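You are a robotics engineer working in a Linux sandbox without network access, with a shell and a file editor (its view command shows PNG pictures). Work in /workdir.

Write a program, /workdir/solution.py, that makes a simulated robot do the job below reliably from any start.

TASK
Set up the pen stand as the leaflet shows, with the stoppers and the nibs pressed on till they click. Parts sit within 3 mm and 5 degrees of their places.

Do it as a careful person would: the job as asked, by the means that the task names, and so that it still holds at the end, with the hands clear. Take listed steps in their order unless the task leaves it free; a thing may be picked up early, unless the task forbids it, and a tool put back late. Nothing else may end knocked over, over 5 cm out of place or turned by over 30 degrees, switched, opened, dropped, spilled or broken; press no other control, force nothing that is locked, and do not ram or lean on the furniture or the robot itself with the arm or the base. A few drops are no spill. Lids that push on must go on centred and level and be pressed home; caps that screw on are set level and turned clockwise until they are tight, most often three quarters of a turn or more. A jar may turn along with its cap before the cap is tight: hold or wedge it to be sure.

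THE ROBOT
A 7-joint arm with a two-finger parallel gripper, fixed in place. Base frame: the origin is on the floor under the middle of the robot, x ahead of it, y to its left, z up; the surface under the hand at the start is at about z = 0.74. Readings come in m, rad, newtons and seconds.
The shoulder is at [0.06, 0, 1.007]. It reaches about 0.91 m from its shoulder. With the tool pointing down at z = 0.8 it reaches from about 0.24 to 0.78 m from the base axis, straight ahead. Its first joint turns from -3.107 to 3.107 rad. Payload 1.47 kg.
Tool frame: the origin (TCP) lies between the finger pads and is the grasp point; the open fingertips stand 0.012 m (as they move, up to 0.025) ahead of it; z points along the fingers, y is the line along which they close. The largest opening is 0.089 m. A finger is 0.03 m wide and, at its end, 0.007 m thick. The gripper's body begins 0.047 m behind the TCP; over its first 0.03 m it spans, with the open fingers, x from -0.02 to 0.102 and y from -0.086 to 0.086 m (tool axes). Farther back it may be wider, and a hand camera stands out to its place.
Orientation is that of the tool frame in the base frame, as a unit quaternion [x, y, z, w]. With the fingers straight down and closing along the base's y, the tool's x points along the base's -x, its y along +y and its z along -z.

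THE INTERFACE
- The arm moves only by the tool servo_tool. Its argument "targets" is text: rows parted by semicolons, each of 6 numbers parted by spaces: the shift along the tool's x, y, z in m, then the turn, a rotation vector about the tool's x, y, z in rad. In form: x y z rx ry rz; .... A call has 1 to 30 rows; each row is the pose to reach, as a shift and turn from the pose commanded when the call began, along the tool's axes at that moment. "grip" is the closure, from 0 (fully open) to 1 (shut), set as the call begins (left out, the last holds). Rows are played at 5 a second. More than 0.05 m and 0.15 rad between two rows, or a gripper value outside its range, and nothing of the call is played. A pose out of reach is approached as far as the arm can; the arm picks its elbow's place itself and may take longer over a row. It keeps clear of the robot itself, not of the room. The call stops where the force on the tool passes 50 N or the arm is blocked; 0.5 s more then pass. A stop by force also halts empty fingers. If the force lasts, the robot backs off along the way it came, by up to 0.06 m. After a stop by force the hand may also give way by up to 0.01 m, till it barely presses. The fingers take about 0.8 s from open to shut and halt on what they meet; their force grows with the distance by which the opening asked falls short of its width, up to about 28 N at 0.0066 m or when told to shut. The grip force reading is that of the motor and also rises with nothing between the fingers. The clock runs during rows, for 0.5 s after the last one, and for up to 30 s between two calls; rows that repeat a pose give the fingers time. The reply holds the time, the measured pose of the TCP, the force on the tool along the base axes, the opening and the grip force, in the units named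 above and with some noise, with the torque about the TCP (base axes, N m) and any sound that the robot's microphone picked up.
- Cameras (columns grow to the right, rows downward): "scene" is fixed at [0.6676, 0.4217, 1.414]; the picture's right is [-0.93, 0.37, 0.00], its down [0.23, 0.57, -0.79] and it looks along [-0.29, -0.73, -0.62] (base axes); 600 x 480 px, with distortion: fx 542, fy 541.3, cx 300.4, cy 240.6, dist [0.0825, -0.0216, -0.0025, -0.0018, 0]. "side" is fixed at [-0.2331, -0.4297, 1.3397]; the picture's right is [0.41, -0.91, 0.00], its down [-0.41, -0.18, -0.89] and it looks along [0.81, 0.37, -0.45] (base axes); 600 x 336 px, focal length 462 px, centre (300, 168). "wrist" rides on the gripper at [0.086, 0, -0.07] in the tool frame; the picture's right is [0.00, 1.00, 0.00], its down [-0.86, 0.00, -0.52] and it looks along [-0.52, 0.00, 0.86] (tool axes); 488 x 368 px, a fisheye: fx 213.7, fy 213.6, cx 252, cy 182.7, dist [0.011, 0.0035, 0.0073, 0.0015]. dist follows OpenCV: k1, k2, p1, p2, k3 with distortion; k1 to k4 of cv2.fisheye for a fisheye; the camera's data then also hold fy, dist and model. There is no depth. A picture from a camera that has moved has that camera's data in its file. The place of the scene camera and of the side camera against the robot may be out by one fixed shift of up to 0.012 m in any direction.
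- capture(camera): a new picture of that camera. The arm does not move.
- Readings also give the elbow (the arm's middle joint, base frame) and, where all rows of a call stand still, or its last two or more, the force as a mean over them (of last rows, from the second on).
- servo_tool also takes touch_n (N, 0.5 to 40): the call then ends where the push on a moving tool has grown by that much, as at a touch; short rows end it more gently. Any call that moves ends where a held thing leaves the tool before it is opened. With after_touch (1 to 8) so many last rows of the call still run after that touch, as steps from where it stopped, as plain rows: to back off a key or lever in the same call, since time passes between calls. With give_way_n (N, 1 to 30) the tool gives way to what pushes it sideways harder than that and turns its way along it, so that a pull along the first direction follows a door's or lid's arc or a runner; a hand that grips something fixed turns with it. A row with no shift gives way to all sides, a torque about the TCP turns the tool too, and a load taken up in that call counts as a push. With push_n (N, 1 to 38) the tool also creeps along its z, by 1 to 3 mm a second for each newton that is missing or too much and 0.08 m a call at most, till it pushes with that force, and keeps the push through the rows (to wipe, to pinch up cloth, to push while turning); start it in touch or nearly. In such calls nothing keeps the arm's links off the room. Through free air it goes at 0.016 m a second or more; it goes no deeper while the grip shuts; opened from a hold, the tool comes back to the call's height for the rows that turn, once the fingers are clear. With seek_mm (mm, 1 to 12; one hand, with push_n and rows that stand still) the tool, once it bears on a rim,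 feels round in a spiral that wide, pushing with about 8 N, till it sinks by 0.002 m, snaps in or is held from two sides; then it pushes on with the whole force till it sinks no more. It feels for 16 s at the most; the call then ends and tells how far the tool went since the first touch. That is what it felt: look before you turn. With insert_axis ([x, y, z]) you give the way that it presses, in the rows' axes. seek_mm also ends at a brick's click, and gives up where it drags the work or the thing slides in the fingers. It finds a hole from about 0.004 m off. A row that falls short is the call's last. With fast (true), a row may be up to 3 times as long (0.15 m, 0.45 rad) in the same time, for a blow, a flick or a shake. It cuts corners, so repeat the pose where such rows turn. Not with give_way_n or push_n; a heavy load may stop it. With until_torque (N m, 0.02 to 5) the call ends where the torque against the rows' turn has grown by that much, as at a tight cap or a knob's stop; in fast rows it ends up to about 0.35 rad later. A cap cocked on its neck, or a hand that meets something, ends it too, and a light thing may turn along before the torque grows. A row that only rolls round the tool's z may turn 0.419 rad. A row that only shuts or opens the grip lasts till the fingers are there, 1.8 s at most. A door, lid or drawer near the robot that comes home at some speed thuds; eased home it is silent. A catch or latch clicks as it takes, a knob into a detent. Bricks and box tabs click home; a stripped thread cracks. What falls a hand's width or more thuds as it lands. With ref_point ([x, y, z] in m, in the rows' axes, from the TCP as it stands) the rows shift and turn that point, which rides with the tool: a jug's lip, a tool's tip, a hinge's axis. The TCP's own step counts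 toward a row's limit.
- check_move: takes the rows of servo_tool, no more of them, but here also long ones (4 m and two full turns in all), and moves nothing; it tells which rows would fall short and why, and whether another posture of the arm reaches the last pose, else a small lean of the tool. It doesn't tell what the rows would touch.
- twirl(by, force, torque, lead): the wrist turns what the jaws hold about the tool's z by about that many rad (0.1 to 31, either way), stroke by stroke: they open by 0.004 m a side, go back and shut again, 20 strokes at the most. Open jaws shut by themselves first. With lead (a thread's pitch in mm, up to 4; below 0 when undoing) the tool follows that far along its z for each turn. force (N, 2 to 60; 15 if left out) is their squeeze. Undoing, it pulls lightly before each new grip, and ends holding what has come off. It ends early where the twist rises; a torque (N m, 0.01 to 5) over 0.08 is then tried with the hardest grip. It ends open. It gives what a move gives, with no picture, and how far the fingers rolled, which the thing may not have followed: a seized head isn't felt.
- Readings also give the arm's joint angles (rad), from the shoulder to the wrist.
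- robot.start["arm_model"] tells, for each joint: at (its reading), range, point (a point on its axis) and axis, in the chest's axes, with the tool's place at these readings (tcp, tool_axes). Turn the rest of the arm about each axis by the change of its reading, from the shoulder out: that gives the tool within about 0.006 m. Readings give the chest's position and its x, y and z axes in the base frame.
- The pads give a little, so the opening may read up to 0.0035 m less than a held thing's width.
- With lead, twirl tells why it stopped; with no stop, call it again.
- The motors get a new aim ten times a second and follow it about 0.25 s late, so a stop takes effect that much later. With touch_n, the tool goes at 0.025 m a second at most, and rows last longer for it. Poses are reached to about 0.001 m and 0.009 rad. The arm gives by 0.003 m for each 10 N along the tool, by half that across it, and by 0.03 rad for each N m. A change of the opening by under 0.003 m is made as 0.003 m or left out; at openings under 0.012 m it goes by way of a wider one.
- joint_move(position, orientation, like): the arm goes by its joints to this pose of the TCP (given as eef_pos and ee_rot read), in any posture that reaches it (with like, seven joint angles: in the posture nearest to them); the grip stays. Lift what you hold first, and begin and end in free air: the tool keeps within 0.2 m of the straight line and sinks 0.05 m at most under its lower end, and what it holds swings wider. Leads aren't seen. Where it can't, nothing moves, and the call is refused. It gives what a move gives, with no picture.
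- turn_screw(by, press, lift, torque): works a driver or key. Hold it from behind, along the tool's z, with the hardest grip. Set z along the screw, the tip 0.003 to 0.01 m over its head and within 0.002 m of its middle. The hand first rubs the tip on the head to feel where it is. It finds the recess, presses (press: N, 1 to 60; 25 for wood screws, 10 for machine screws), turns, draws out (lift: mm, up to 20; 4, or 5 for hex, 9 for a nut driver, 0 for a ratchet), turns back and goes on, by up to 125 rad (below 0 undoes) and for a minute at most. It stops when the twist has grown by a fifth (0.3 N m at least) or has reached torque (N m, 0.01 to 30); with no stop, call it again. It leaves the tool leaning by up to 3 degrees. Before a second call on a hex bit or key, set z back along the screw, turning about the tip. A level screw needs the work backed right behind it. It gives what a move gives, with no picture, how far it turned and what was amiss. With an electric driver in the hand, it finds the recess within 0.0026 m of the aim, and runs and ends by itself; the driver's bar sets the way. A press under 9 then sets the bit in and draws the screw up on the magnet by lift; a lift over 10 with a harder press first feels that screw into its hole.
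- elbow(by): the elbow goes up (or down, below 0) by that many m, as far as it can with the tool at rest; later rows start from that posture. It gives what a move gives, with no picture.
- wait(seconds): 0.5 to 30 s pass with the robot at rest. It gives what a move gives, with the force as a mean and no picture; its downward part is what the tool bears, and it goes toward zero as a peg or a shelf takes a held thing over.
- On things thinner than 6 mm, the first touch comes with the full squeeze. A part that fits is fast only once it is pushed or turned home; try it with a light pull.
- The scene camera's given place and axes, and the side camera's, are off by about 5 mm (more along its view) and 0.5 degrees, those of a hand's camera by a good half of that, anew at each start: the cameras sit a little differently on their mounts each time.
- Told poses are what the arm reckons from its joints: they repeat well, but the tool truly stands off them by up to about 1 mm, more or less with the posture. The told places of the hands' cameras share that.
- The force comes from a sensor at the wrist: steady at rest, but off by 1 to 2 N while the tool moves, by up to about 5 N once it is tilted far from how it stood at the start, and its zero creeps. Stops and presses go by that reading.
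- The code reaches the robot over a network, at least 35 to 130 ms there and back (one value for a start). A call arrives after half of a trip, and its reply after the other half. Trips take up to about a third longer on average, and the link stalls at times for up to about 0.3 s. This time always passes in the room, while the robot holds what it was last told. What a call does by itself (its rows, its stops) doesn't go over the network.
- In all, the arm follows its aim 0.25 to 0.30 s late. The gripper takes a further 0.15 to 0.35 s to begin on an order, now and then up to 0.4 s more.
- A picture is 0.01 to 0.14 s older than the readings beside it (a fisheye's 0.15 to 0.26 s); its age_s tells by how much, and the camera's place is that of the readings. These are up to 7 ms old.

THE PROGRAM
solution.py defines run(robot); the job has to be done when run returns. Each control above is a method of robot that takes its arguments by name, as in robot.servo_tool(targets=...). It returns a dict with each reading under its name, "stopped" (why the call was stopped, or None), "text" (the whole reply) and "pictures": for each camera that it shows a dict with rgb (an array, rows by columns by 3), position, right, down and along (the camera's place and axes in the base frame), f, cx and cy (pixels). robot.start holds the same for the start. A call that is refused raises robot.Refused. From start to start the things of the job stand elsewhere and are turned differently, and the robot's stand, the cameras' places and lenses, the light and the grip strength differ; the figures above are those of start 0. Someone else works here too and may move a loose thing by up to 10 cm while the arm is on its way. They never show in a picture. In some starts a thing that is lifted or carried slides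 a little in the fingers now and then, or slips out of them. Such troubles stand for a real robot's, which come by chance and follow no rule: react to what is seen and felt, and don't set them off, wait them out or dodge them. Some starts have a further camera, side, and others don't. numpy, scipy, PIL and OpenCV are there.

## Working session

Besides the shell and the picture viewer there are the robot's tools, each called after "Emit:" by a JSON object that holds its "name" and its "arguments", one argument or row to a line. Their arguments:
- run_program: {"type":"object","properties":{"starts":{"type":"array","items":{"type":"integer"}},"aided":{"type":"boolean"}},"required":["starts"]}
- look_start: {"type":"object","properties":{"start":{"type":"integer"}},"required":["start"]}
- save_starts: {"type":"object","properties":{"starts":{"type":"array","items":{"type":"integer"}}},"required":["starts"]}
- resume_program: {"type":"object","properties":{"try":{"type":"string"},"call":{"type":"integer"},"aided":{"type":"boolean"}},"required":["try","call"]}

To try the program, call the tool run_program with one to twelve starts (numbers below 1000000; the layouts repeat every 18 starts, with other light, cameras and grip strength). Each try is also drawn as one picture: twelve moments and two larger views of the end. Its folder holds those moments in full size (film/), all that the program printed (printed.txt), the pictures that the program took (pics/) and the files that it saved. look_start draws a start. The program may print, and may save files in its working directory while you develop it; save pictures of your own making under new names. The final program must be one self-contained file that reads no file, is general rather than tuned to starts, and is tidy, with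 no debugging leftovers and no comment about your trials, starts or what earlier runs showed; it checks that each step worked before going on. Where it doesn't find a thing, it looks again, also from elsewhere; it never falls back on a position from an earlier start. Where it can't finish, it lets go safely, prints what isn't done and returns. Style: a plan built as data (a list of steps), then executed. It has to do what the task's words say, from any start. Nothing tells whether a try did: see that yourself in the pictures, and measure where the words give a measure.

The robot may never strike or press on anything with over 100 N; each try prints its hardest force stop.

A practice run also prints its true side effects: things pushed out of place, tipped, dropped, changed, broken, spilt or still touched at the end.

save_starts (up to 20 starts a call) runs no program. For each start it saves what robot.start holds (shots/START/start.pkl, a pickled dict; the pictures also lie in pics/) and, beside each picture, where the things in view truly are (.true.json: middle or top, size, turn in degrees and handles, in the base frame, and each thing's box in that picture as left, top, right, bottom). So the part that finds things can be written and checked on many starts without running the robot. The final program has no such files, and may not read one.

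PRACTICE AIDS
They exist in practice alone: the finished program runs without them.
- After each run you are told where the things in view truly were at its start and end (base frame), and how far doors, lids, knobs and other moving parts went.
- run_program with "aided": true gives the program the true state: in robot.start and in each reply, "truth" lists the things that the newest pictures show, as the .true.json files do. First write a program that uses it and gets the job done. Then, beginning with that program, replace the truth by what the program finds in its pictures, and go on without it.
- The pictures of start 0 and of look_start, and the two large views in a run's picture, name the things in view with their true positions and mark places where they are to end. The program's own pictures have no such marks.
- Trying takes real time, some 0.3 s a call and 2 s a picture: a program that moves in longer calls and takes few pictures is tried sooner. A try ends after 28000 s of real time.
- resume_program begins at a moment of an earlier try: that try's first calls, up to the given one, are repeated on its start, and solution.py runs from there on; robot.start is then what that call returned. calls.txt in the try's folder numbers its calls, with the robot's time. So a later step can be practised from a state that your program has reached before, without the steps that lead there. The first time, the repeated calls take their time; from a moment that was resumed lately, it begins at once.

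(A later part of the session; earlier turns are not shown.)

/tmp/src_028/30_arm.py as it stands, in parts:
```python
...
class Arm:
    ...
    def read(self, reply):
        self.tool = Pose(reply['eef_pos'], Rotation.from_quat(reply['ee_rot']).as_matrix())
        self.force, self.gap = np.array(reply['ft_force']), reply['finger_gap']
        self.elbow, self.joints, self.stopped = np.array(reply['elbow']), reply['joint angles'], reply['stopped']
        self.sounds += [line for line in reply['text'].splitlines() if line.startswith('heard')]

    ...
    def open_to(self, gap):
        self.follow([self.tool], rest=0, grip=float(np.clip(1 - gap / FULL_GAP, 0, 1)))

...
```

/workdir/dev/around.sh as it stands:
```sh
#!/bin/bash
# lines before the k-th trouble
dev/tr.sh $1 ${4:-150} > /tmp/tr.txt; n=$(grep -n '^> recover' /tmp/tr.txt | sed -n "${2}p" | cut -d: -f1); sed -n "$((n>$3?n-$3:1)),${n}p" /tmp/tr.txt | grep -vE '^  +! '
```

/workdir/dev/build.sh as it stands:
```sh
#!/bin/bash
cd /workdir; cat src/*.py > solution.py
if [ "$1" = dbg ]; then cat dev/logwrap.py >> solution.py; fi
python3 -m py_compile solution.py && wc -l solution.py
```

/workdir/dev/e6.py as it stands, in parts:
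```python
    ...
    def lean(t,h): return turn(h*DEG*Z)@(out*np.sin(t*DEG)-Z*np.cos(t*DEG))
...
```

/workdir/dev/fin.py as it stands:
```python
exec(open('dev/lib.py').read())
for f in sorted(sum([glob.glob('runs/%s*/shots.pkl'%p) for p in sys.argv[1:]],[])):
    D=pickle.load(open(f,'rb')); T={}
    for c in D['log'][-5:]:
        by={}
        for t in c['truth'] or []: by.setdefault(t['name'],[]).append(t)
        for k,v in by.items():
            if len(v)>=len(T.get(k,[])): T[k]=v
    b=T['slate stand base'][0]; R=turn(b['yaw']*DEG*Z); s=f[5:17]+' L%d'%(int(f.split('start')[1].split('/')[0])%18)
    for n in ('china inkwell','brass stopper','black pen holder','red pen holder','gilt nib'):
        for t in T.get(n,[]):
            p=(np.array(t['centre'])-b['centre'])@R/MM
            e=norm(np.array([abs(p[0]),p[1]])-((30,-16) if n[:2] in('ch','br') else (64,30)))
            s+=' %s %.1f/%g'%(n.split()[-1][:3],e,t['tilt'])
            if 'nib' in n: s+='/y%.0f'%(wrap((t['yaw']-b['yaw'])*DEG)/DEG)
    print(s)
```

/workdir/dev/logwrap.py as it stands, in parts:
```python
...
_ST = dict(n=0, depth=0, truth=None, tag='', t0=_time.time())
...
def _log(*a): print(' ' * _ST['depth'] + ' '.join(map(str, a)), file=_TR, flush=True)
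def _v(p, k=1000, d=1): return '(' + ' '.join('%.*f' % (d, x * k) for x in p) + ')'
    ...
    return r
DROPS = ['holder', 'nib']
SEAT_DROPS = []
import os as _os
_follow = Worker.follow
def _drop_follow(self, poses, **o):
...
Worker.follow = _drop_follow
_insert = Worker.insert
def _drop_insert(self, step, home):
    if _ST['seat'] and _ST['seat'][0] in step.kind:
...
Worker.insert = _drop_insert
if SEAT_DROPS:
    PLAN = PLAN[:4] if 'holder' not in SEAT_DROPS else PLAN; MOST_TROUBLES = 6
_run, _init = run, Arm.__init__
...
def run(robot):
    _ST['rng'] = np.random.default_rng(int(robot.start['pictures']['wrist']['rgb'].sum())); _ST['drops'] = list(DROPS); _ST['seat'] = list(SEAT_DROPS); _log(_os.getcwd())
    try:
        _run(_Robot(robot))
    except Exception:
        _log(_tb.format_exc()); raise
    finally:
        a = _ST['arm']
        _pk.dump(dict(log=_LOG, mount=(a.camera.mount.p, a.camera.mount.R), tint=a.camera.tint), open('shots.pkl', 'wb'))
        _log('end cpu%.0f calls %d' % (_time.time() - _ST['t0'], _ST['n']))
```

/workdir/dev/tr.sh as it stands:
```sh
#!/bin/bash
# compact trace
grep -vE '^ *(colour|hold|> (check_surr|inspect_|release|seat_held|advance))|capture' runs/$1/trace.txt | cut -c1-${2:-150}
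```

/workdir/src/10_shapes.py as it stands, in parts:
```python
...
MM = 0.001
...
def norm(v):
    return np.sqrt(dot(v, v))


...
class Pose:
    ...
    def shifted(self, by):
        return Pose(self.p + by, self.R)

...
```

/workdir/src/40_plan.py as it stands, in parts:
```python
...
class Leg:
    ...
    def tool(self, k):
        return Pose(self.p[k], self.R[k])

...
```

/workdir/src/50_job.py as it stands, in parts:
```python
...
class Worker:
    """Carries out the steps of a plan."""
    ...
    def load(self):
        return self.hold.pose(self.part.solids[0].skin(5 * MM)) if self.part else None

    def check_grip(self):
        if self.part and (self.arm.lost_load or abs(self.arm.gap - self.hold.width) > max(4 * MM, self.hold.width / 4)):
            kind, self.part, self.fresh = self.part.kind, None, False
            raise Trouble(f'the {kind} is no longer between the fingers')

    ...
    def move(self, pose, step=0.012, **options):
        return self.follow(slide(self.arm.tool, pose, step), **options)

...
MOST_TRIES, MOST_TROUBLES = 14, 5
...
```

Emit:
{"name": "run_program", "arguments": {
  "starts": [228,229,230,231,232,233,234,235,237,239],
  "aided": true
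}}

```text
start 228: the program ran to its end; ended at 824 s after 341 calls; force stops 0; side effects: none; picture: runs/031_start228/film.png
truly, at the start (base frame, m): slate stand base middle [0.639, 0.213, 0.779], turned -100.0 degrees; china inkwell middle [0.641, 0.377, 0.766], turned -96.0 degrees; black pen holder middle [0.609, 0.071, 0.82], turned 80.0 degrees; china inkwell middle [0.744, 0.342, 0.766], turned 174.0 degrees; red pen holder middle [0.658, 0.062, 0.82], turned 80.0 degrees; brass stopper middle [0.459, 0.376, 0.752], turned -75.0 degrees; gilt nib middle [0.51, 0.088, 0.799], turned -100.0 degrees; brass stopper middle [0.511, 0.163, 0.764], turned 104.0 degrees; gilt nib middle [0.559, 0.079, 0.799], turned -100.0 degrees; nib block middle [0.584, 0.075, 0.768], turned -100.0 degrees; brown desk board middle [0.604, 0.219, 0.745], turned -100.0 degrees
truly, at the end (base frame, m): slate stand base middle [0.639, 0.213, 0.779], turned -100.0 degrees; china inkwell middle [0.628, 0.244, 0.776], turned -108.0 degrees; black pen holder middle [0.809, 0.225, 0.746], turned 9.0 degrees; china inkwell middle [0.617, 0.186, 0.776], turned -155.0 degrees; red pen holder middle [0.657, 0.144, 0.838], turned 90.0 degrees; brass stopper middle [0.617, 0.186, 0.8], turned -116.0 degrees; gilt nib middle [0.51, 0.088, 0.799], turned -100.0 degrees; brass stopper middle [0.628, 0.244, 0.8], turned 107.0 degrees; gilt nib middle [0.657, 0.144, 0.913], turned -80.0 degrees; nib block middle [0.584, 0.075, 0.768], turned -100.0 degrees; brown desk board middle [0.604, 0.219, 0.745], turned -100.0 degrees
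Looking again: the black holder is no longer between the fingers
Looking again: no black holder can be reached
Looking again: no black holder can be reached
Looking again: no black holder can be reached
Looking again: no black holder can be reached
Looking again: the nib is no longer between the fingers
Looking again: the nib is not where it was
Not done: black holder, left nib

start 229: the program ran to its end; ended at 764 s after 380 calls; force stops 0; side effects: none; picture: runs/031_start229/film.png
truly, at the start (base frame, m): slate stand base middle [0.494, 0.218, 0.779], turned -83.0 degrees; china inkwell middle [0.348, 0.354, 0.766], turned 104.0 degrees; black pen holder middle [0.508, 0.074, 0.82], turned 97.0 degrees; china inkwell middle [0.441, 0.372, 0.766], turned 10.0 degrees; red pen holder middle [0.557, 0.08, 0.82], turned 97.0 degrees; brass stopper middle [0.291, 0.192, 0.752], turned 103.0 degrees; gilt nib middle [0.408, 0.061, 0.799], turned -83.0 degrees; brass stopper middle [0.398, 0.267, 0.764], turned -142.0 degrees; gilt nib middle [0.458, 0.067, 0.799], turned -83.0 degrees; brown desk board middle [0.459, 0.214, 0.745], turned -83.0 degrees; nib block middle [0.483, 0.07, 0.768], turned -83.0 degrees; leaflet middle [0.774, 0.279, 0.873], turned -88.0 degrees
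truly, at the end (base frame, m): slate stand base middle [0.494, 0.218, 0.779], turned -83.0 degrees; china inkwell middle [0.482, 0.186, 0.776], turned 111.0 degrees; black pen holder middle [0.515, 0.285, 0.838], turned 122.0 degrees; china inkwell middle [0.474, 0.245, 0.776], turned -1.0 degrees; red pen holder middle [0.532, 0.159, 0.838], turned 15.0 degrees; brass stopper middle [0.482, 0.186, 0.8], turned -171.0 degrees; gilt nib middle [0.515, 0.285, 0.913], turned -83.0 degrees; brass stopper middle [0.474, 0.245, 0.8], turned -150.0 degrees; gilt nib middle [0.532, 0.159, 0.913], turned 79.0 degrees; nib block middle [0.483, 0.071, 0.768], turned -83.0 degrees; brown desk board middle [0.459, 0.213, 0.745], turned -83.0 degrees; leaflet middle [0.774, 0.279, 0.873], turned -88.0 degrees
Looking again: the red holder is no longer between the fingers
Looking again: the nib is no longer between the fingers
Looking again: the nib is not where it was
The pen stand is set up.

start 230: the program ran to its end; ended at 855 s after 386 calls; force stops 0; side effects: none; picture: runs/031_start230/film.png
truly, at the start (base frame, m): slate stand base middle [0.598, 0.158, 0.779], turned -90.0 degrees; china inkwell middle [0.724, 0.258, 0.76], turned -51.0 degrees; black pen holder middle [0.592, 0.013, 0.82], turned 90.0 degrees; china inkwell middle [0.389, 0.158, 0.76], turned -104.0 degrees; red pen holder middle [0.642, 0.013, 0.82], turned 90.0 degrees; brass stopper middle [0.496, 0.313, 0.764], turned 72.0 degrees; gilt nib middle [0.492, 0.014, 0.799], turned -90.0 degrees; brass stopper middle [0.493, 0.106, 0.764], turned -149.0 degrees; gilt nib middle [0.542, 0.014, 0.799], turned -90.0 degrees; brown desk board middle [0.563, 0.159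, 0.745], turned -90.0 degrees; nib block middle [0.567, 0.014, 0.768], turned -90.0 degrees
truly, at the end (base frame, m): slate stand base middle [0.598, 0.158, 0.779], turned -90.0 degrees; china inkwell middle [0.582, 0.188, 0.776], turned -51.0 degrees; black pen holder middle [0.628, 0.222, 0.838], turned 109.0 degrees; china inkwell middle [0.582, 0.128, 0.776], turned 130.0 degrees; red pen holder middle [0.627, 0.094, 0.838], turned 135.0 degrees; brass stopper middle [0.582, 0.128, 0.8], turned 58.0 degrees; gilt nib middle [0.628, 0.222, 0.913], turned -90.0 degrees; brass stopper middle [0.582, 0.188, 0.8], turned -145.0 degrees; gilt nib middle [0.578, 0.05, 0.754], turned -75.0 degrees; nib block middle [0.567, 0.013, 0.768], turned -90.0 degrees; brown desk board middle [0.563, 0.158, 0.745], turned -90.0 degrees
Looking again: the red holder is no longer between the fingers
Looking again: the nib is no longer between the fingers
Looking again: no nib can be reached
Looking again: no nib can be reached
Looking again: no nib can be reached
Looking again: no nib can be reached
Looking again: no nib can be reached
Not done: right nib

start 231: the program ran to its end; ended at 907 s after 370 calls; force stops 0; side effects: none; picture: runs/031_start231/film.png
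truly, at the start (base frame, m): slate stand base middle [0.595, 0.221, 0.779], turned -93.0 degrees; china inkwell middle [0.386, 0.202, 0.761], turned -93.0 degrees; black pen holder middle [0.582, 0.077, 0.82], turned 87.0 degrees; china inkwell middle [0.689, 0.345, 0.766], turned 121.0 degrees; red pen holder middle [0.632, 0.074, 0.82], turned 87.0 degrees; brass stopper middle [0.457, 0.34, 0.764], turned -177.0 degrees; gilt nib middle [0.482, 0.082, 0.799], turned -93.0 degrees; brass stopper middle [0.495, 0.244, 0.764], turned -29.0 degrees; gilt nib middle [0.532, 0.079, 0.799], turned -93.0 degrees; clear pane middle [0.555, -0.445, 0.777], turned -90.0 degrees; clear pane middle [0.597, -0.445, 0.777], turned -90.0 degrees; clear pane middle [0.639, -0.445, 0.777], turned -90.0 degrees; backing board middle [0.68, -0.445, 0.777], turned -90.0 degrees; slotted pane stand middle [0.658, -0.445, 0.748], turned -90.0 degrees; nib block middle [0.557, 0.078, 0.768], turned -93.0 degrees; backing board middle [0.722, -0.445, 0.777], turned -90.0 degrees
truly, at the end (base frame, m): slate stand base middle [0.595, 0.221, 0.779], turned -93.0 degrees; china inkwell middle [0.577, 0.192, 0.776], turned -173.0 degrees; black pen holder middle [0.629, 0.283, 0.838], turned -180.0 degrees; china inkwell middle [0.581, 0.252, 0.776], turned 119.0 degrees; red pen holder middle [0.621, 0.156, 0.838], turned 96.0 degrees; brass stopper middle [0.577, 0.192, 0.8], turned 160.0 degrees; gilt nib middle [0.629, 0.283, 0.913], turned -94.0 degrees; brass stopper middle [0.581, 0.252, 0.8], turned -30.0 degrees; gilt nib middle [0.628, 0.117, 0.757], turned 24.0 degrees; nib block middle [0.557, 0.078, 0.768], turned -93.0 degrees; brown desk board middle [0.56, 0.223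, 0.745], turned -93.0 degrees
Looking again: the black holder is no longer between the fingers
Looking again: the nib is no longer between the fingers
Looking again: the nib is no longer between the fingers
Looking again: no nib can be reached
Looking again: no nib can be reached
Looking again: no nib can be reached
Looking again: the nib is not where it was
Looking again: no nib can be reached
Not done: right nib

start 232: the program ran to its end; ended at 646 s after 340 calls; force stops 0; side effects: none; picture: runs/031_start232/film.png
truly, at the start (base frame, m): slate stand base middle [0.648, 0.178, 0.779], turned -86.0 degrees; china inkwell middle [0.624, 0.321, 0.766], turned 71.0 degrees; black pen holder middle [0.653, 0.033, 0.82], turned 94.0 degrees; china inkwell middle [0.766, 0.3, 0.76], turned -85.0 degrees; red pen holder middle [0.703, 0.036, 0.82], turned 94.0 degrees; brass stopper middle [0.486, -0.038, 0.755], turned -90.0 degrees; gilt nib middle [0.553, 0.026, 0.799], turned -86.0 degrees; brass stopper middle [0.515, 0.119, 0.764], turned -161.0 degrees; gilt nib middle [0.603, 0.029, 0.799], turned -86.0 degrees; nib block middle [0.628, 0.031, 0.768], turned -86.0 degrees; brown desk board middle [0.613, 0.175, 0.745], turned -86.0 degrees
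truly, at the end (base frame, m): slate stand base middle [0.648, 0.178, 0.779], turned -86.0 degrees; china inkwell middle [0.629, 0.206, 0.776], turned 62.0 degrees; black pen holder middle [0.673, 0.244, 0.838], turned 114.0 degrees; china inkwell middle [0.633, 0.147, 0.776], turned -146.0 degrees; red pen holder middle [0.682, 0.116, 0.838], turned 91.0 degrees; brass stopper middle [0.633, 0.147, 0.8], turned 121.0 degrees; gilt nib middle [0.682, 0.116, 0.913], turned -87.0 degrees; brass stopper middle [0.629, 0.206, 0.8], turned -154.0 degrees; gilt nib middle [0.673, 0.244, 0.913], turned -75.0 degrees; nib block middle [0.628, 0.031, 0.768], turned -86.0 degrees; brown desk board middle [0.613, 0.175, 0.745], turned -86.0 degrees
Looking again: the red holder is no longer between the fingers
Looking again: the nib is no longer between the fingers
The pen stand is set up.

start 233: the program ran to its end; ended at 717 s after 389 calls; force stops 0; side effects: none; picture: runs/031_start233/film.png
truly, at the start (base frame, m): slate stand base middle [0.69, 0.272, 0.778], turned 180.0 degrees; china inkwell middle [0.446, 0.321, 0.761], turned 75.0 degrees; black pen holder middle [0.655, 0.097, 0.82], turned 94.0 degrees; china inkwell middle [0.68, 0.387, 0.766], turned 94.0 degrees; red pen holder middle [0.705, 0.101, 0.82], turned 94.0 degrees; brass stopper middle [0.699, 0.176, 0.764], turned 66.0 degrees; gilt nib middle [0.555, 0.091, 0.799], turned -86.0 degrees; brass stopper middle [0.559, 0.296, 0.764], turned 2.0 degrees; gilt nib middle [0.605, 0.094, 0.799], turned -86.0 degrees; brown desk board middle [0.615, 0.24, 0.745], turned -86.0 degrees
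truly, at the end (base frame, m): slate stand base middle [0.691, 0.272, 0.778], turned 180.0 degrees; china inkwell middle [0.66, 0.289, 0.776], turned 155.0 degrees; black pen holder middle [0.756, 0.242, 0.836], turned -57.0 degrees; china inkwell middle [0.721, 0.289, 0.775], turned 88.0 degrees; red pen holder middle [0.628, 0.243, 0.839], turned 103.0 degrees; brass stopper middle [0.721, 0.289, 0.798], turned 71.0 degrees; gilt nib middle [0.757, 0.242, 0.911], turned -180.0 degrees; brass stopper middle [0.661, 0.289, 0.8], turned -1.0 degrees; gilt nib middle [0.629, 0.243, 0.913], turned 6.0 degrees; nib block middle [0.63, 0.096, 0.768], turned -86.0 degrees; brown desk board middle [0.615, 0.24, 0.745], turned -86.0 degrees
Looking again: the black holder is no longer between the fingers
Looking again: the nib is no longer between the fingers
Looking again: the red holder is not where it was
Looking again: the right nib is not seen in its place
The pen stand is set up.

start 234: the program ran to its end; ended at 582 s after 295 calls; force stops 0; side effects: none; picture: runs/031_start234/film.png
truly, at the start (base frame, m): slate stand base middle [0.592, -0.115, 0.779], turned 132.0 degrees; china inkwell middle [0.717, -0.08, 0.766], turned 95.0 degrees; black pen holder middle [0.453, -0.23, 0.82], turned 48.0 degrees; china inkwell middle [0.427, -0.035, 0.766], turned 60.0 degrees; red pen holder middle [0.49, -0.263, 0.82], turned 48.0 degrees; brass stopper middle [0.573, -0.245, 0.764], turned -41.0 degrees; gilt nib middle [0.379, -0.163, 0.799], turned -132.0 degrees; brass stopper middle [0.504, 0.003, 0.764], turned 4.0 degrees; gilt nib middle [0.416, -0.196, 0.799], turned -132.0 degrees; nib block middle [0.434, -0.213, 0.768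], turned -132.0 degrees; brown desk board middle [0.528, -0.102, 0.745], turned -132.0 degrees; leaflet middle [0.741, -0.335, 0.873], turned -124.0 degrees
truly, at the end (base frame, m): slate stand base middle [0.592, -0.115, 0.779], turned 132.0 degrees; china inkwell middle [0.624, -0.126, 0.776], turned 92.0 degrees; black pen holder middle [0.613, -0.182, 0.838], turned 104.0 degrees; china inkwell middle [0.584, -0.082, 0.776], turned 67.0 degrees; red pen holder middle [0.527, -0.087, 0.838], turned 67.0 degrees; brass stopper middle [0.624, -0.126, 0.8], turned -28.0 degrees; gilt nib middle [0.613, -0.182, 0.913], turned 132.0 degrees; brass stopper middle [0.584, -0.082, 0.8], turned -1.0 degrees; gilt nib middle [0.527, -0.087, 0.913], turned -169.0 degrees; brown desk board middle [0.528, -0.102, 0.745], turned -132.0 degrees; nib block middle [0.434, -0.213, 0.768], turned -132.0 degrees
Looking again: the black holder is no longer between the fingers
Looking again: the nib is no longer between the fingers
The pen stand is set up.

start 235: the program ran to its end; ended at 821 s after 419 calls; force stops 0; side effects: none; picture: runs/031_start235/film.png
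truly, at the start (base frame, m): slate stand base middle [0.66, 0.152, 0.779], turned 90.0 degrees; china inkwell middle [0.659, 0.279, 0.766], turned -174.0 degrees; black pen holder middle [0.647, 0.031, 0.82], turned 90.0 degrees; china inkwell middle [0.737, 0.303, 0.766], turned -48.0 degrees; red pen holder middle [0.697, 0.031, 0.82], turned 90.0 degrees; brass stopper middle [0.451, 0.336, 0.752], turned 71.0 degrees; gilt nib middle [0.547, 0.031, 0.799], turned -90.0 degrees; brass stopper middle [0.513, 0.153, 0.764], turned -179.0 degrees; gilt nib middle [0.597, 0.031, 0.799], turned -90.0 degrees; brown desk board middle [0.617, 0.176, 0.745], turned -90.0 degrees; nib block middle [0.622, 0.031, 0.768], turned -90.0 degrees
truly, at the end (base frame, m): slate stand base middle [0.66, 0.152, 0.779], turned 90.0 degrees; china inkwell middle [0.675, 0.122, 0.776], turned 173.0 degrees; black pen holder middle [0.63, 0.088, 0.838], turned 95.0 degrees; china inkwell middle [0.675, 0.182, 0.776], turned -33.0 degrees; red pen holder middle [0.63, 0.215, 0.838], turned -32.0 degrees; brass stopper middle [0.675, 0.182, 0.8], turned -178.0 degrees; brass stopper middle [0.675, 0.122, 0.8], turned 174.0 degrees; gilt nib middle [0.63, 0.088, 0.913], turned 89.0 degrees; nib block middle [0.622, 0.031, 0.768], turned -90.0 degrees; brown desk board middle [0.617, 0.176, 0.745], turned -90.0 degrees
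Looking again: the stopper is no longer between the fingers
Looking again: the red holder is no longer between the fingers
Looking again: the nib is no longer between the fingers
The pen stand is set up.

start 237: the program ran to its end; ended at 546 s after 294 calls; force stops 0; side effects: none; picture: runs/031_start237/film.png
truly, at the start (base frame, m): slate stand base middle [0.535, 0.233, 0.779], turned 7.0 degrees; china inkwell middle [0.382, 0.254, 0.766], turned -73.0 degrees; black pen holder middle [0.55, 0.141, 0.82], turned 100.0 degrees; china inkwell middle [0.483, 0.408, 0.766], turned -45.0 degrees; red pen holder middle [0.599, 0.15, 0.82], turned 100.0 degrees; brass stopper middle [0.395, 0.186, 0.764], turned -90.0 degrees; gilt nib middle [0.452, 0.124, 0.799], turned -80.0 degrees; brass stopper middle [0.426, 0.328, 0.764], turned -28.0 degrees; gilt nib middle [0.501, 0.133, 0.799], turned -80.0 degrees; nib block middle [0.525, 0.137, 0.768], turned -80.0 degrees; brown desk board middle [0.496, 0.279, 0.745], turned -80.0 degrees
truly, at the end (base frame, m): slate stand base middle [0.534, 0.233, 0.779], turned 7.0 degrees; china inkwell middle [0.506, 0.214, 0.776], turned -79.0 degrees; black pen holder middle [0.467, 0.255, 0.838], turned 117.0 degrees; china inkwell middle [0.566, 0.22, 0.776], turned -55.0 degrees; red pen holder middle [0.594, 0.27, 0.838], turned 86.0 degrees; brass stopper middle [0.506, 0.214, 0.8], turned -93.0 degrees; gilt nib middle [0.594, 0.27, 0.913], turned 8.0 degrees; brass stopper middle [0.566, 0.22, 0.8], turned -52.0 degrees; gilt nib middle [0.467, 0.255, 0.913], turned -25.0 degrees; nib block middle [0.525, 0.137, 0.768], turned -80.0 degrees; brown desk board middle [0.496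, 0.279, 0.745], turned -80.0 degrees; leaflet middle [0.819, 0.191, 0.873], turned -94.0 degrees
Looking again: the inkwell is not where it was
Looking again: the red holder is no longer between the fingers
Looking again: the nib is no longer between the fingers
The pen stand is set up.

start 239: the program ran to its end; ended at 586 s after 301 calls; force stops 0; side effects: none; picture: runs/031_start239/film.png
truly, at the start (base frame, m): slate stand base middle [0.633, 0.28, 0.779], turned -62.0 degrees; china inkwell middle [0.491, 0.19, 0.766], turned 170.0 degrees; black pen holder middle [0.658, 0.051, 0.82], turned 97.0 degrees; china inkwell middle [0.497, 0.315, 0.766], turned 55.0 degrees; red pen holder middle [0.707, 0.057, 0.82], turned 97.0 degrees; brass stopper middle [0.506, 0.039, 0.764], turned 5.0 degrees; gilt nib middle [0.558, 0.04, 0.799], turned -83.0 degrees; brass stopper middle [0.557, 0.139, 0.764], turned -101.0 degrees; gilt nib middle [0.608, 0.046, 0.799], turned -83.0 degrees; clear pane middle [0.605, -0.445, 0.777], turned -90.0 degrees; clear pane middle [0.647, -0.445, 0.777], turned -90.0 degrees; clear pane middle [0.689, -0.445, 0.777], turned -90.0 degrees
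truly, at the end (base frame, m): slate stand base middle [0.633, 0.28, 0.779], turned -62.0 degrees; china inkwell middle [0.633, 0.245, 0.776], turned 138.0 degrees; black pen holder middle [0.63, 0.35, 0.838], turned -31.0 degrees; china inkwell middle [0.605, 0.299, 0.776], turned 49.0 degrees; red pen holder middle [0.689, 0.237, 0.838], turned 112.0 degrees; brass stopper middle [0.633, 0.245, 0.8], turned 23.0 degrees; gilt nib middle [0.689, 0.237, 0.913], turned -59.0 degrees; brass stopper middle [0.605, 0.299, 0.8], turned -86.0 degrees; gilt nib middle [0.63, 0.35, 0.913], turned -50.0 degrees; nib block middle [0.633, 0.048, 0.768], turned -83.0 degrees; brown desk board middle [0.611, 0.192, 0.745], turned -83.0 degrees
Looking again: the black holder is no longer between the fingers
Looking again: the nib is no longer between the fingers
The pen stand is set up.
```

```bash
cd /workdir; python3 dev/fin.py 031_start235 031_start233; export OMP_NUM_THREADS=1 OPENBLAS_NUM_THREADS=1; python3 dev/n1.py nib 1 031_start230 031_start231;  cp /tmp/a.png /tmp/a1.png; python3 dev/n1.py "black" 1 031_start228 2>&1 | tail -3; dev/around.sh 031_start231 3 22 165; dev/around.sh 031_start233 3 10; dev/around.sh 031_start233 4 16
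```

```text
031_start233 L17 ink 1.4/1 ink 1.0/1 sto 1.0/1 sto 1.0/1 hol 1.0/1 hol 1.4/1 nib 2.0/1/y0 nib 2.2/1/y-174
031_start235 L1 ink 1.0/0 ink 1.0/0 sto 1.0/0 sto 1.0/0 hol 0.0/0 hol 1.0/0 nib 1.0/0/y122 nib 0.0/0/y-1
031_start230 #247 v5 t90 y-75 z754 base[108. -20.] block[ 38. -11.] err1.3 t90 y-70:  FAIL 44s
031_start231 #230 v5 t82 y29 z757 base[102.  39.] block[ 43. -69.] MISS [0.482 0.082 0.799] [0.626 0.113 0.769]
Still running in the background as job /tmp/bash_jobs.1000/0530f2b29faf (pid 10578).
```

```bash
sleep 5; cat /tmp/bash_jobs.1000/0530f2b29faf/stdout; ps aux | grep n1.py | head -5
```

```text
031_start233 L17 ink 1.4/1 ink 1.0/1 sto 1.0/1 sto 1.0/1 hol 1.0/1 hol 1.4/1 nib 2.0/1/y0 nib 2.2/1/y-174
031_start235 L1 ink 1.0/0 ink 1.0/0 sto 1.0/0 sto 1.0/0 hol 0.0/0 hol 1.0/0 nib 1.0/0/y122 nib 0.0/0/y-1
031_start230 #247 v5 t90 y-75 z754 base[108. -20.] block[ 38. -11.] err1.3 t90 y-70:  FAIL 44s
031_start231 #230 v5 t82 y29 z757 base[102.  39.] block[ 43. -69.] MISS [0.482 0.082 0.799] [0.626 0.113 0.769]
agent    10617  0.0  0.0   4320  2668 ?        S    06:14   0:00 grep n1.py
```

```bash
pkill -f dev/n1.py; sleep 3; tail -n +5 /tmp/bash_jobs.1000/0530f2b29faf/stdout | cut -c1-170
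```

```text
 leaflet@(844.5 236.0 871.8) t0.0 h-93
 inkwell@(580.3 251.8 776.3) t0.0 h-93 [err(-0.7 -0.2 0.3) t0 y119]
 inkwell@(576.7 192.1 776.4) t0.0 h-93 [err(-0.3 0.1 0.4) t0 y-173]
 stopper@(580.2 251.7 799.9) t0.0 h-93 [err(-0.8 -0.3 -0.1) t0 y-30]
 stopper@(576.8 192.1 799.8) t0.0 h-93 [err(-0.2 0.1 -0.2) t0 y160]
 black holder@(628.4 283.6 838.3) t0.0 h-93 [err(-0.6 0.6 0.3) t0 y-180]
 red holder@(621.0 155.5 838.3) t0.2 h-93 [err(-0.0 -0.5 0.3) t0 y96]
 nib@(481.9 81.7 799.0) t0.0 h-93 [err(-0.1 -0.3 0.0) t0 y-93]
 nib@(626.3 113.0 768.9) t0.0 h-120 [err(-1.7 -4.0 11.9) t82 y29]
 > choose left nib cpu599
  = nib@(626.3 113.0 768.9) t0.0 h-120 [err(-1.7 -4.0 11.9) t82 y29] T(cost 10.0 pick (627.0 115.6 791.3)t174 place (627.8 286.2 935.8)t174 goal (628.4 283.6 894.4)t
 > take nib@(626.3 113.0 768.9) t0.0 h-120 [err(-1.7 -4.0 11.9) t82 y29] T(cost 10.0 pick (627.0 115.6 791.3)t174 place (627.8 286.2 935.8)t174 goal (628.4 283.6 894
  #240 t476 r1 grip=0.843 (558.4 261.6 964.3) lean0 j(-0.1 0.0 1.2 2.4) F(-0.3 0.5 -0.3) gap13.6 gf0  
  #241 t482 r30  (619.8 132.2 964.3) lean6 j(0.2 0.0 1.1 -0.8) F(-0.5 0.4 -0.3) gap13.6 gf0  
  #242 t485 r11  (625.8 115.3 836.2) lean6 j(0.2 0.0 0.8 -1.1) F(-0.4 0.6 -0.2) gap13.6 gf0  
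  refit 0.59 moved(1.3 -2.3 -0.0) nib@(627.6 110.7 768.9) t0.0 h-120 [err(-0.4 -6.3 11.9) t82 y29]
  confirm 0.40 
  #244 t487 r3  (628.3 113.6 815.8) lean6 j(0.2 0.0 0.8 -1.1) F(-0.3 0.6 -0.3) gap13.6 gf0  
  #245 t489 r6 touch_n=4 (628.9 113.3 792.0) lean6 j(0.2 -0.0 0.7 -1.2) F(-0.4 0.5 -0.2) gap13.6 gf0  
  #246 t490 r1 grip=1 (629.0 113.3 792.1) lean6 j(0.2 -0.0 0.7 -1.1) F(-0.4 0.5 -0.1) gap0.0 gf22  
 !  the nib is no longer between the fingers
> recover  cpu651
   #306 t554 r10  (608.8 252.5 956.2) lean90 j(0.2 -1.9 1.4 -0.6) F(-0.5 -3.3 0.4) gap8.1 gf28  
    refit 0.60 moved(-2.5 0.4 -0.0) base@(688.2 272.7 752.4) t0.2 h179
    refit 0.69 moved(0.0 -0.3 -0.2) red holder@(626.6 242.5 838.0) t2.3 h179 [err(-1.4 -0.5 -1.0) t1 y104]
    confirm 0.69 
   #308 t556 r7 touch_n=2 (609.7 250.5 931.1) lean90 j(0.2 -1.9 1.5 -0.6) F(-0.2 -3.2 0.3) gap8.1 gf28  
    confirm 0.15 e0.20 red holder@(620.2 244.0 838.2) t0.3 h179 [err(-7.8 1.0 -0.8) t1 y104]
 !  the red holder is not where it was
> recover  cpu634
  #361 t654 r2  (628.1 243.4 938.1) lean0 j(-0.1 0.0 1.2 0.8) F(1.1 0.0 15.1) gap5.9 gf27  
  #362 t655 r2  (628.2 243.6 938.0) lean0 j(-0.1 0.0 1.2 0.8) F(1.3 0.3 16.5) gap5.9 gf27  
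  #363 t656 r2  (628.4 242.9 937.2) lean0 j(-0.1 0.0 1.2 0.8) F(1.2 0.4 18.3) gap5.9 gf27  ['heard: snap']
  #364 t657 r2  (626.6 243.6 937.6) lean1 j(-0.1 0.0 1.2 0.8) F(1.2 0.4 13.7) gap5.9 gf27  
  #365 t658 r2  (627.2 242.9 937.4) lean1 j(-0.1 0.0 1.2 0.8) F(1.3 0.7 7.9) gap5.9 gf27  
  #366 t659 r2  (626.8 243.3 937.5) lean1 j(-0.1 0.0 1.2 0.8) F(0.7 0.1 4.4) gap5.9 gf27  
  #367 t660 r2  (627.7 243.4 937.6) lean1 j(-0.1 0.0 1.2 0.8) F(0.7 0.5 2.6) gap5.9 gf27  
  = True
  #368 t662 r1 grip=0.78 (626.8 243.0 935.5) lean1 j(-0.1 0.0 1.2 0.8) F(0.7 0.0 -0.6) gap19.9 gf0  
  #369 t663 r6  (626.8 243.0 980.7) lean1 j(-0.1 0.0 1.3 0.8) F(0.7 0.0 -0.5) gap19.9 gf0  
  = nib@(627.4 243.1 911.2) t0.9 h-116 [err(-1.6 0.1 -2.8) t1 y35]
 > check_seated right nib nib@(627.4 243.1 911.2) t0.9 h-116 [err(-1.6 0.1 -2.8) t1 y35] cpu748
  refit 0.63 moved(0.5 -0.5 -0.0) nib@(627.8 243.0 913.1) t0.3 h-116 [err(-1.2 -0.0 0.1) t1 y6]
  confirm 0.30 
 !  the right nib is not seen in its place
> recover  cpu750
```

View /tmp/a1.png

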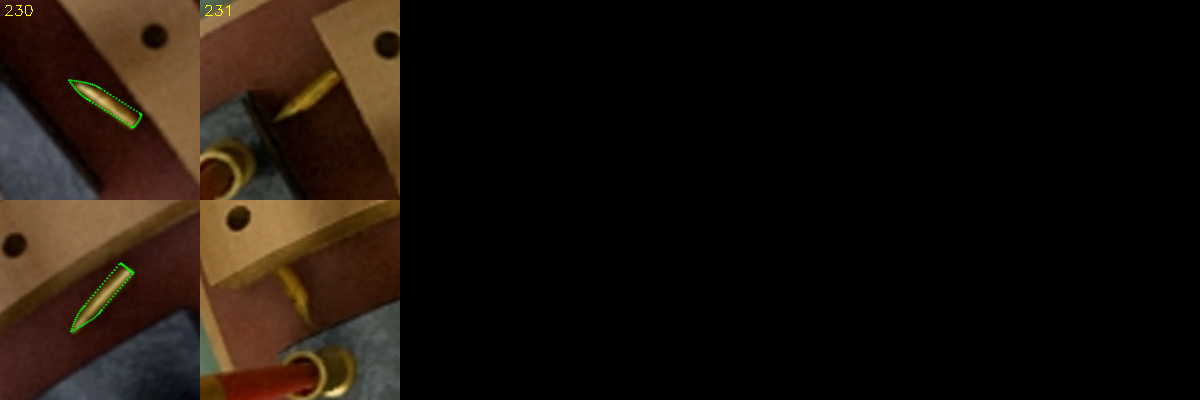

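```bash
cd /workdir; cat > dev/sl.py <<'EOF'
import glob,re,pickle,numpy as np
N={'inkwell':'inkwell','stopper':'stopper','nib':'gilt nib','holder':'holder'}
for f in sorted(glob.glob('runs/0[123]*/trace.txt')):
    L=open(f).read().splitlines()
    for i,l in enumerate(L):
        if 'left the tool' in l and re.match(r' *#',l) and 'INJECTED' not in L[i-1]+L[i-2]+L[i-3]:
            m=re.search(r'#(\d+) .*?\((\S+) (\S+) (\S+)\) lean(\d+).*in row (\d+)',l); p=np.array([float(m[k]) for k in (2,3,4)])
            tk=next(x for x in L[i::-1] if '> take' in x); kind=next(k for k in N if k in tk.split('@')[0]); p0=re.search(r'pick \((.*?)\)',tk)[1]
            D=pickle.load(open(f.replace('trace.txt','shots.pkl'),'rb'))
            before=[t for c in D['log'] if c['n']<int(m[1]) for t in c['truth'] or [] if N[kind] in t['name']][-12:]
            after={tuple(np.round(t['centre'],2)):t for c in [c for c in D['log'] if c['n']>int(m[1])][:5] for t in c['truth'] or [] if N[kind] in t['name']}
            t=min(after.values(),key=lambda t:np.linalg.norm((np.array(t['centre'])*1e3-p)[:2]),default=None)
            print(f[5:17],kind,'pick',p0,'lost at',p,'lean',m[5],'row',m[6],'->',t and (np.round(np.array(t['centre'])*1e3-p*(1,1,0)),t['tilt']))
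EOF
python3 dev/sl.py
```

```text
020_start79/ stopper pick 605.9 501.5 790.4 lost at [608.6 451.6 871.3] lean 12 row 5 -> (array([  0.,  52., 764.]), 0)
020_start85/ inkwell pick 346.9 354.8 790.6 lost at [339.2 254.2 844.9] lean 0 row 6 -> (array([135.,  -8., 776.]), 0)
022_start108 holder pick 566.6 -280.8 773.8 lost at [ 566.1 -280.3  809.1] lean 29 row 4 -> (array([-31.,  48., 756.]), 89)
025_start142 nib pick 603.4 29.0 809.3 lost at [ 459.6  129.8 1069.8] lean 0 row 24 -> (array([  93., -104.,  799.]), 0)
026_start173 inkwell pick 552.2 196.5 814.6 lost at [552.4 197.4 860.9] lean 0 row 6 -> (array([ -6.,  13., 790.]), 0)
026_start173 inkwell pick 334.9 210.0 777.2 lost at [334.6 210.5 823. ] lean 33 row 6 -> (array([213., -34., 776.]), 0)
028_start205 inkwell pick 510.2 71.5 775.6 lost at [512.8  71.3 822.8] lean 38 row 6 -> (array([  0.,   8., 760.]), 75)
028_start206 stopper pick 408.1 358.7 770.9 lost at [432.5 284.2 826.5] lean 29 row 13 -> (array([-58., -86., 752.]), 114)
028_start212 inkwell pick 373.7 159.7 776.5 lost at [372.7 160.4 822.1] lean 31 row 6 -> (array([  3., -23., 760.]), 75)
030_start220 inkwell pick 513.7 -137.7 774.3 lost at [ 515.6 -138.8  820.9] lean 40 row 6 -> (array([  2.,  -2., 761.]), 90)
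030_start220 stopper pick 593.4 279.0 788.2 lost at [604.1 255.4 868.4] lean 0 row 5 -> (array([-13.,  22., 764.]), 0)
031_start235 stopper pick 538.4 137.1 787.1 lost at [539.7 136.2 831.8] lean 32 row 6 -> (array([ 19., -12., 762.]), 114)
```

```bash
cd /workdir; python3 - <<'EOF'
s=open('dev/logwrap.py').read()
s=s.replace("DROPS = ['holder', 'nib']\n","DROPS = []\nLIFT_DROPS = ['inkwell', 'stopper', 'black', 'red', 'nib', 'nib', 'nib']\n")
s=s.replace("_insert = Worker.insert\n","""_take = Worker.take
def _drop_take(self, part, transfer, lift=True):
    r = _take(self, part, transfer, lift)
    if r and lift and _ST['lift'] and _ST['lift'][0] in part.kind:
        _ST['lift'].pop(0); a = _ST['rng'].uniform(0, 6.28); u = _ST['rng'].uniform(0, 1)
        self.move(self.arm.tool.shifted(u * 4 * MM * np.array([np.cos(a), np.sin(a), 0]) + u * 0.06 * Z))
        _log('INJECTED DROP', self.part.kind, _v(self.arm.tool.p))
        self.arm.open_to(self.hold.width + 0.012); self.arm.open_to(0); self.check_grip()
    return r
Worker.take = _drop_take
_insert = Worker.insert
""")
s=s.replace("_ST['seat'] = list(SEAT_DROPS);","_ST['seat'] = list(SEAT_DROPS); _ST['lift'] = list(LIFT_DROPS);")
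s=s.replace("if SEAT_DROPS:\n","if LIFT_DROPS: MOST_TROUBLES = 7\nif SEAT_DROPS:\n")
open('dev/logwrap.py','w').write(s)
EOF
dev/build.sh dbg
```

```text
2061 solution.py
```

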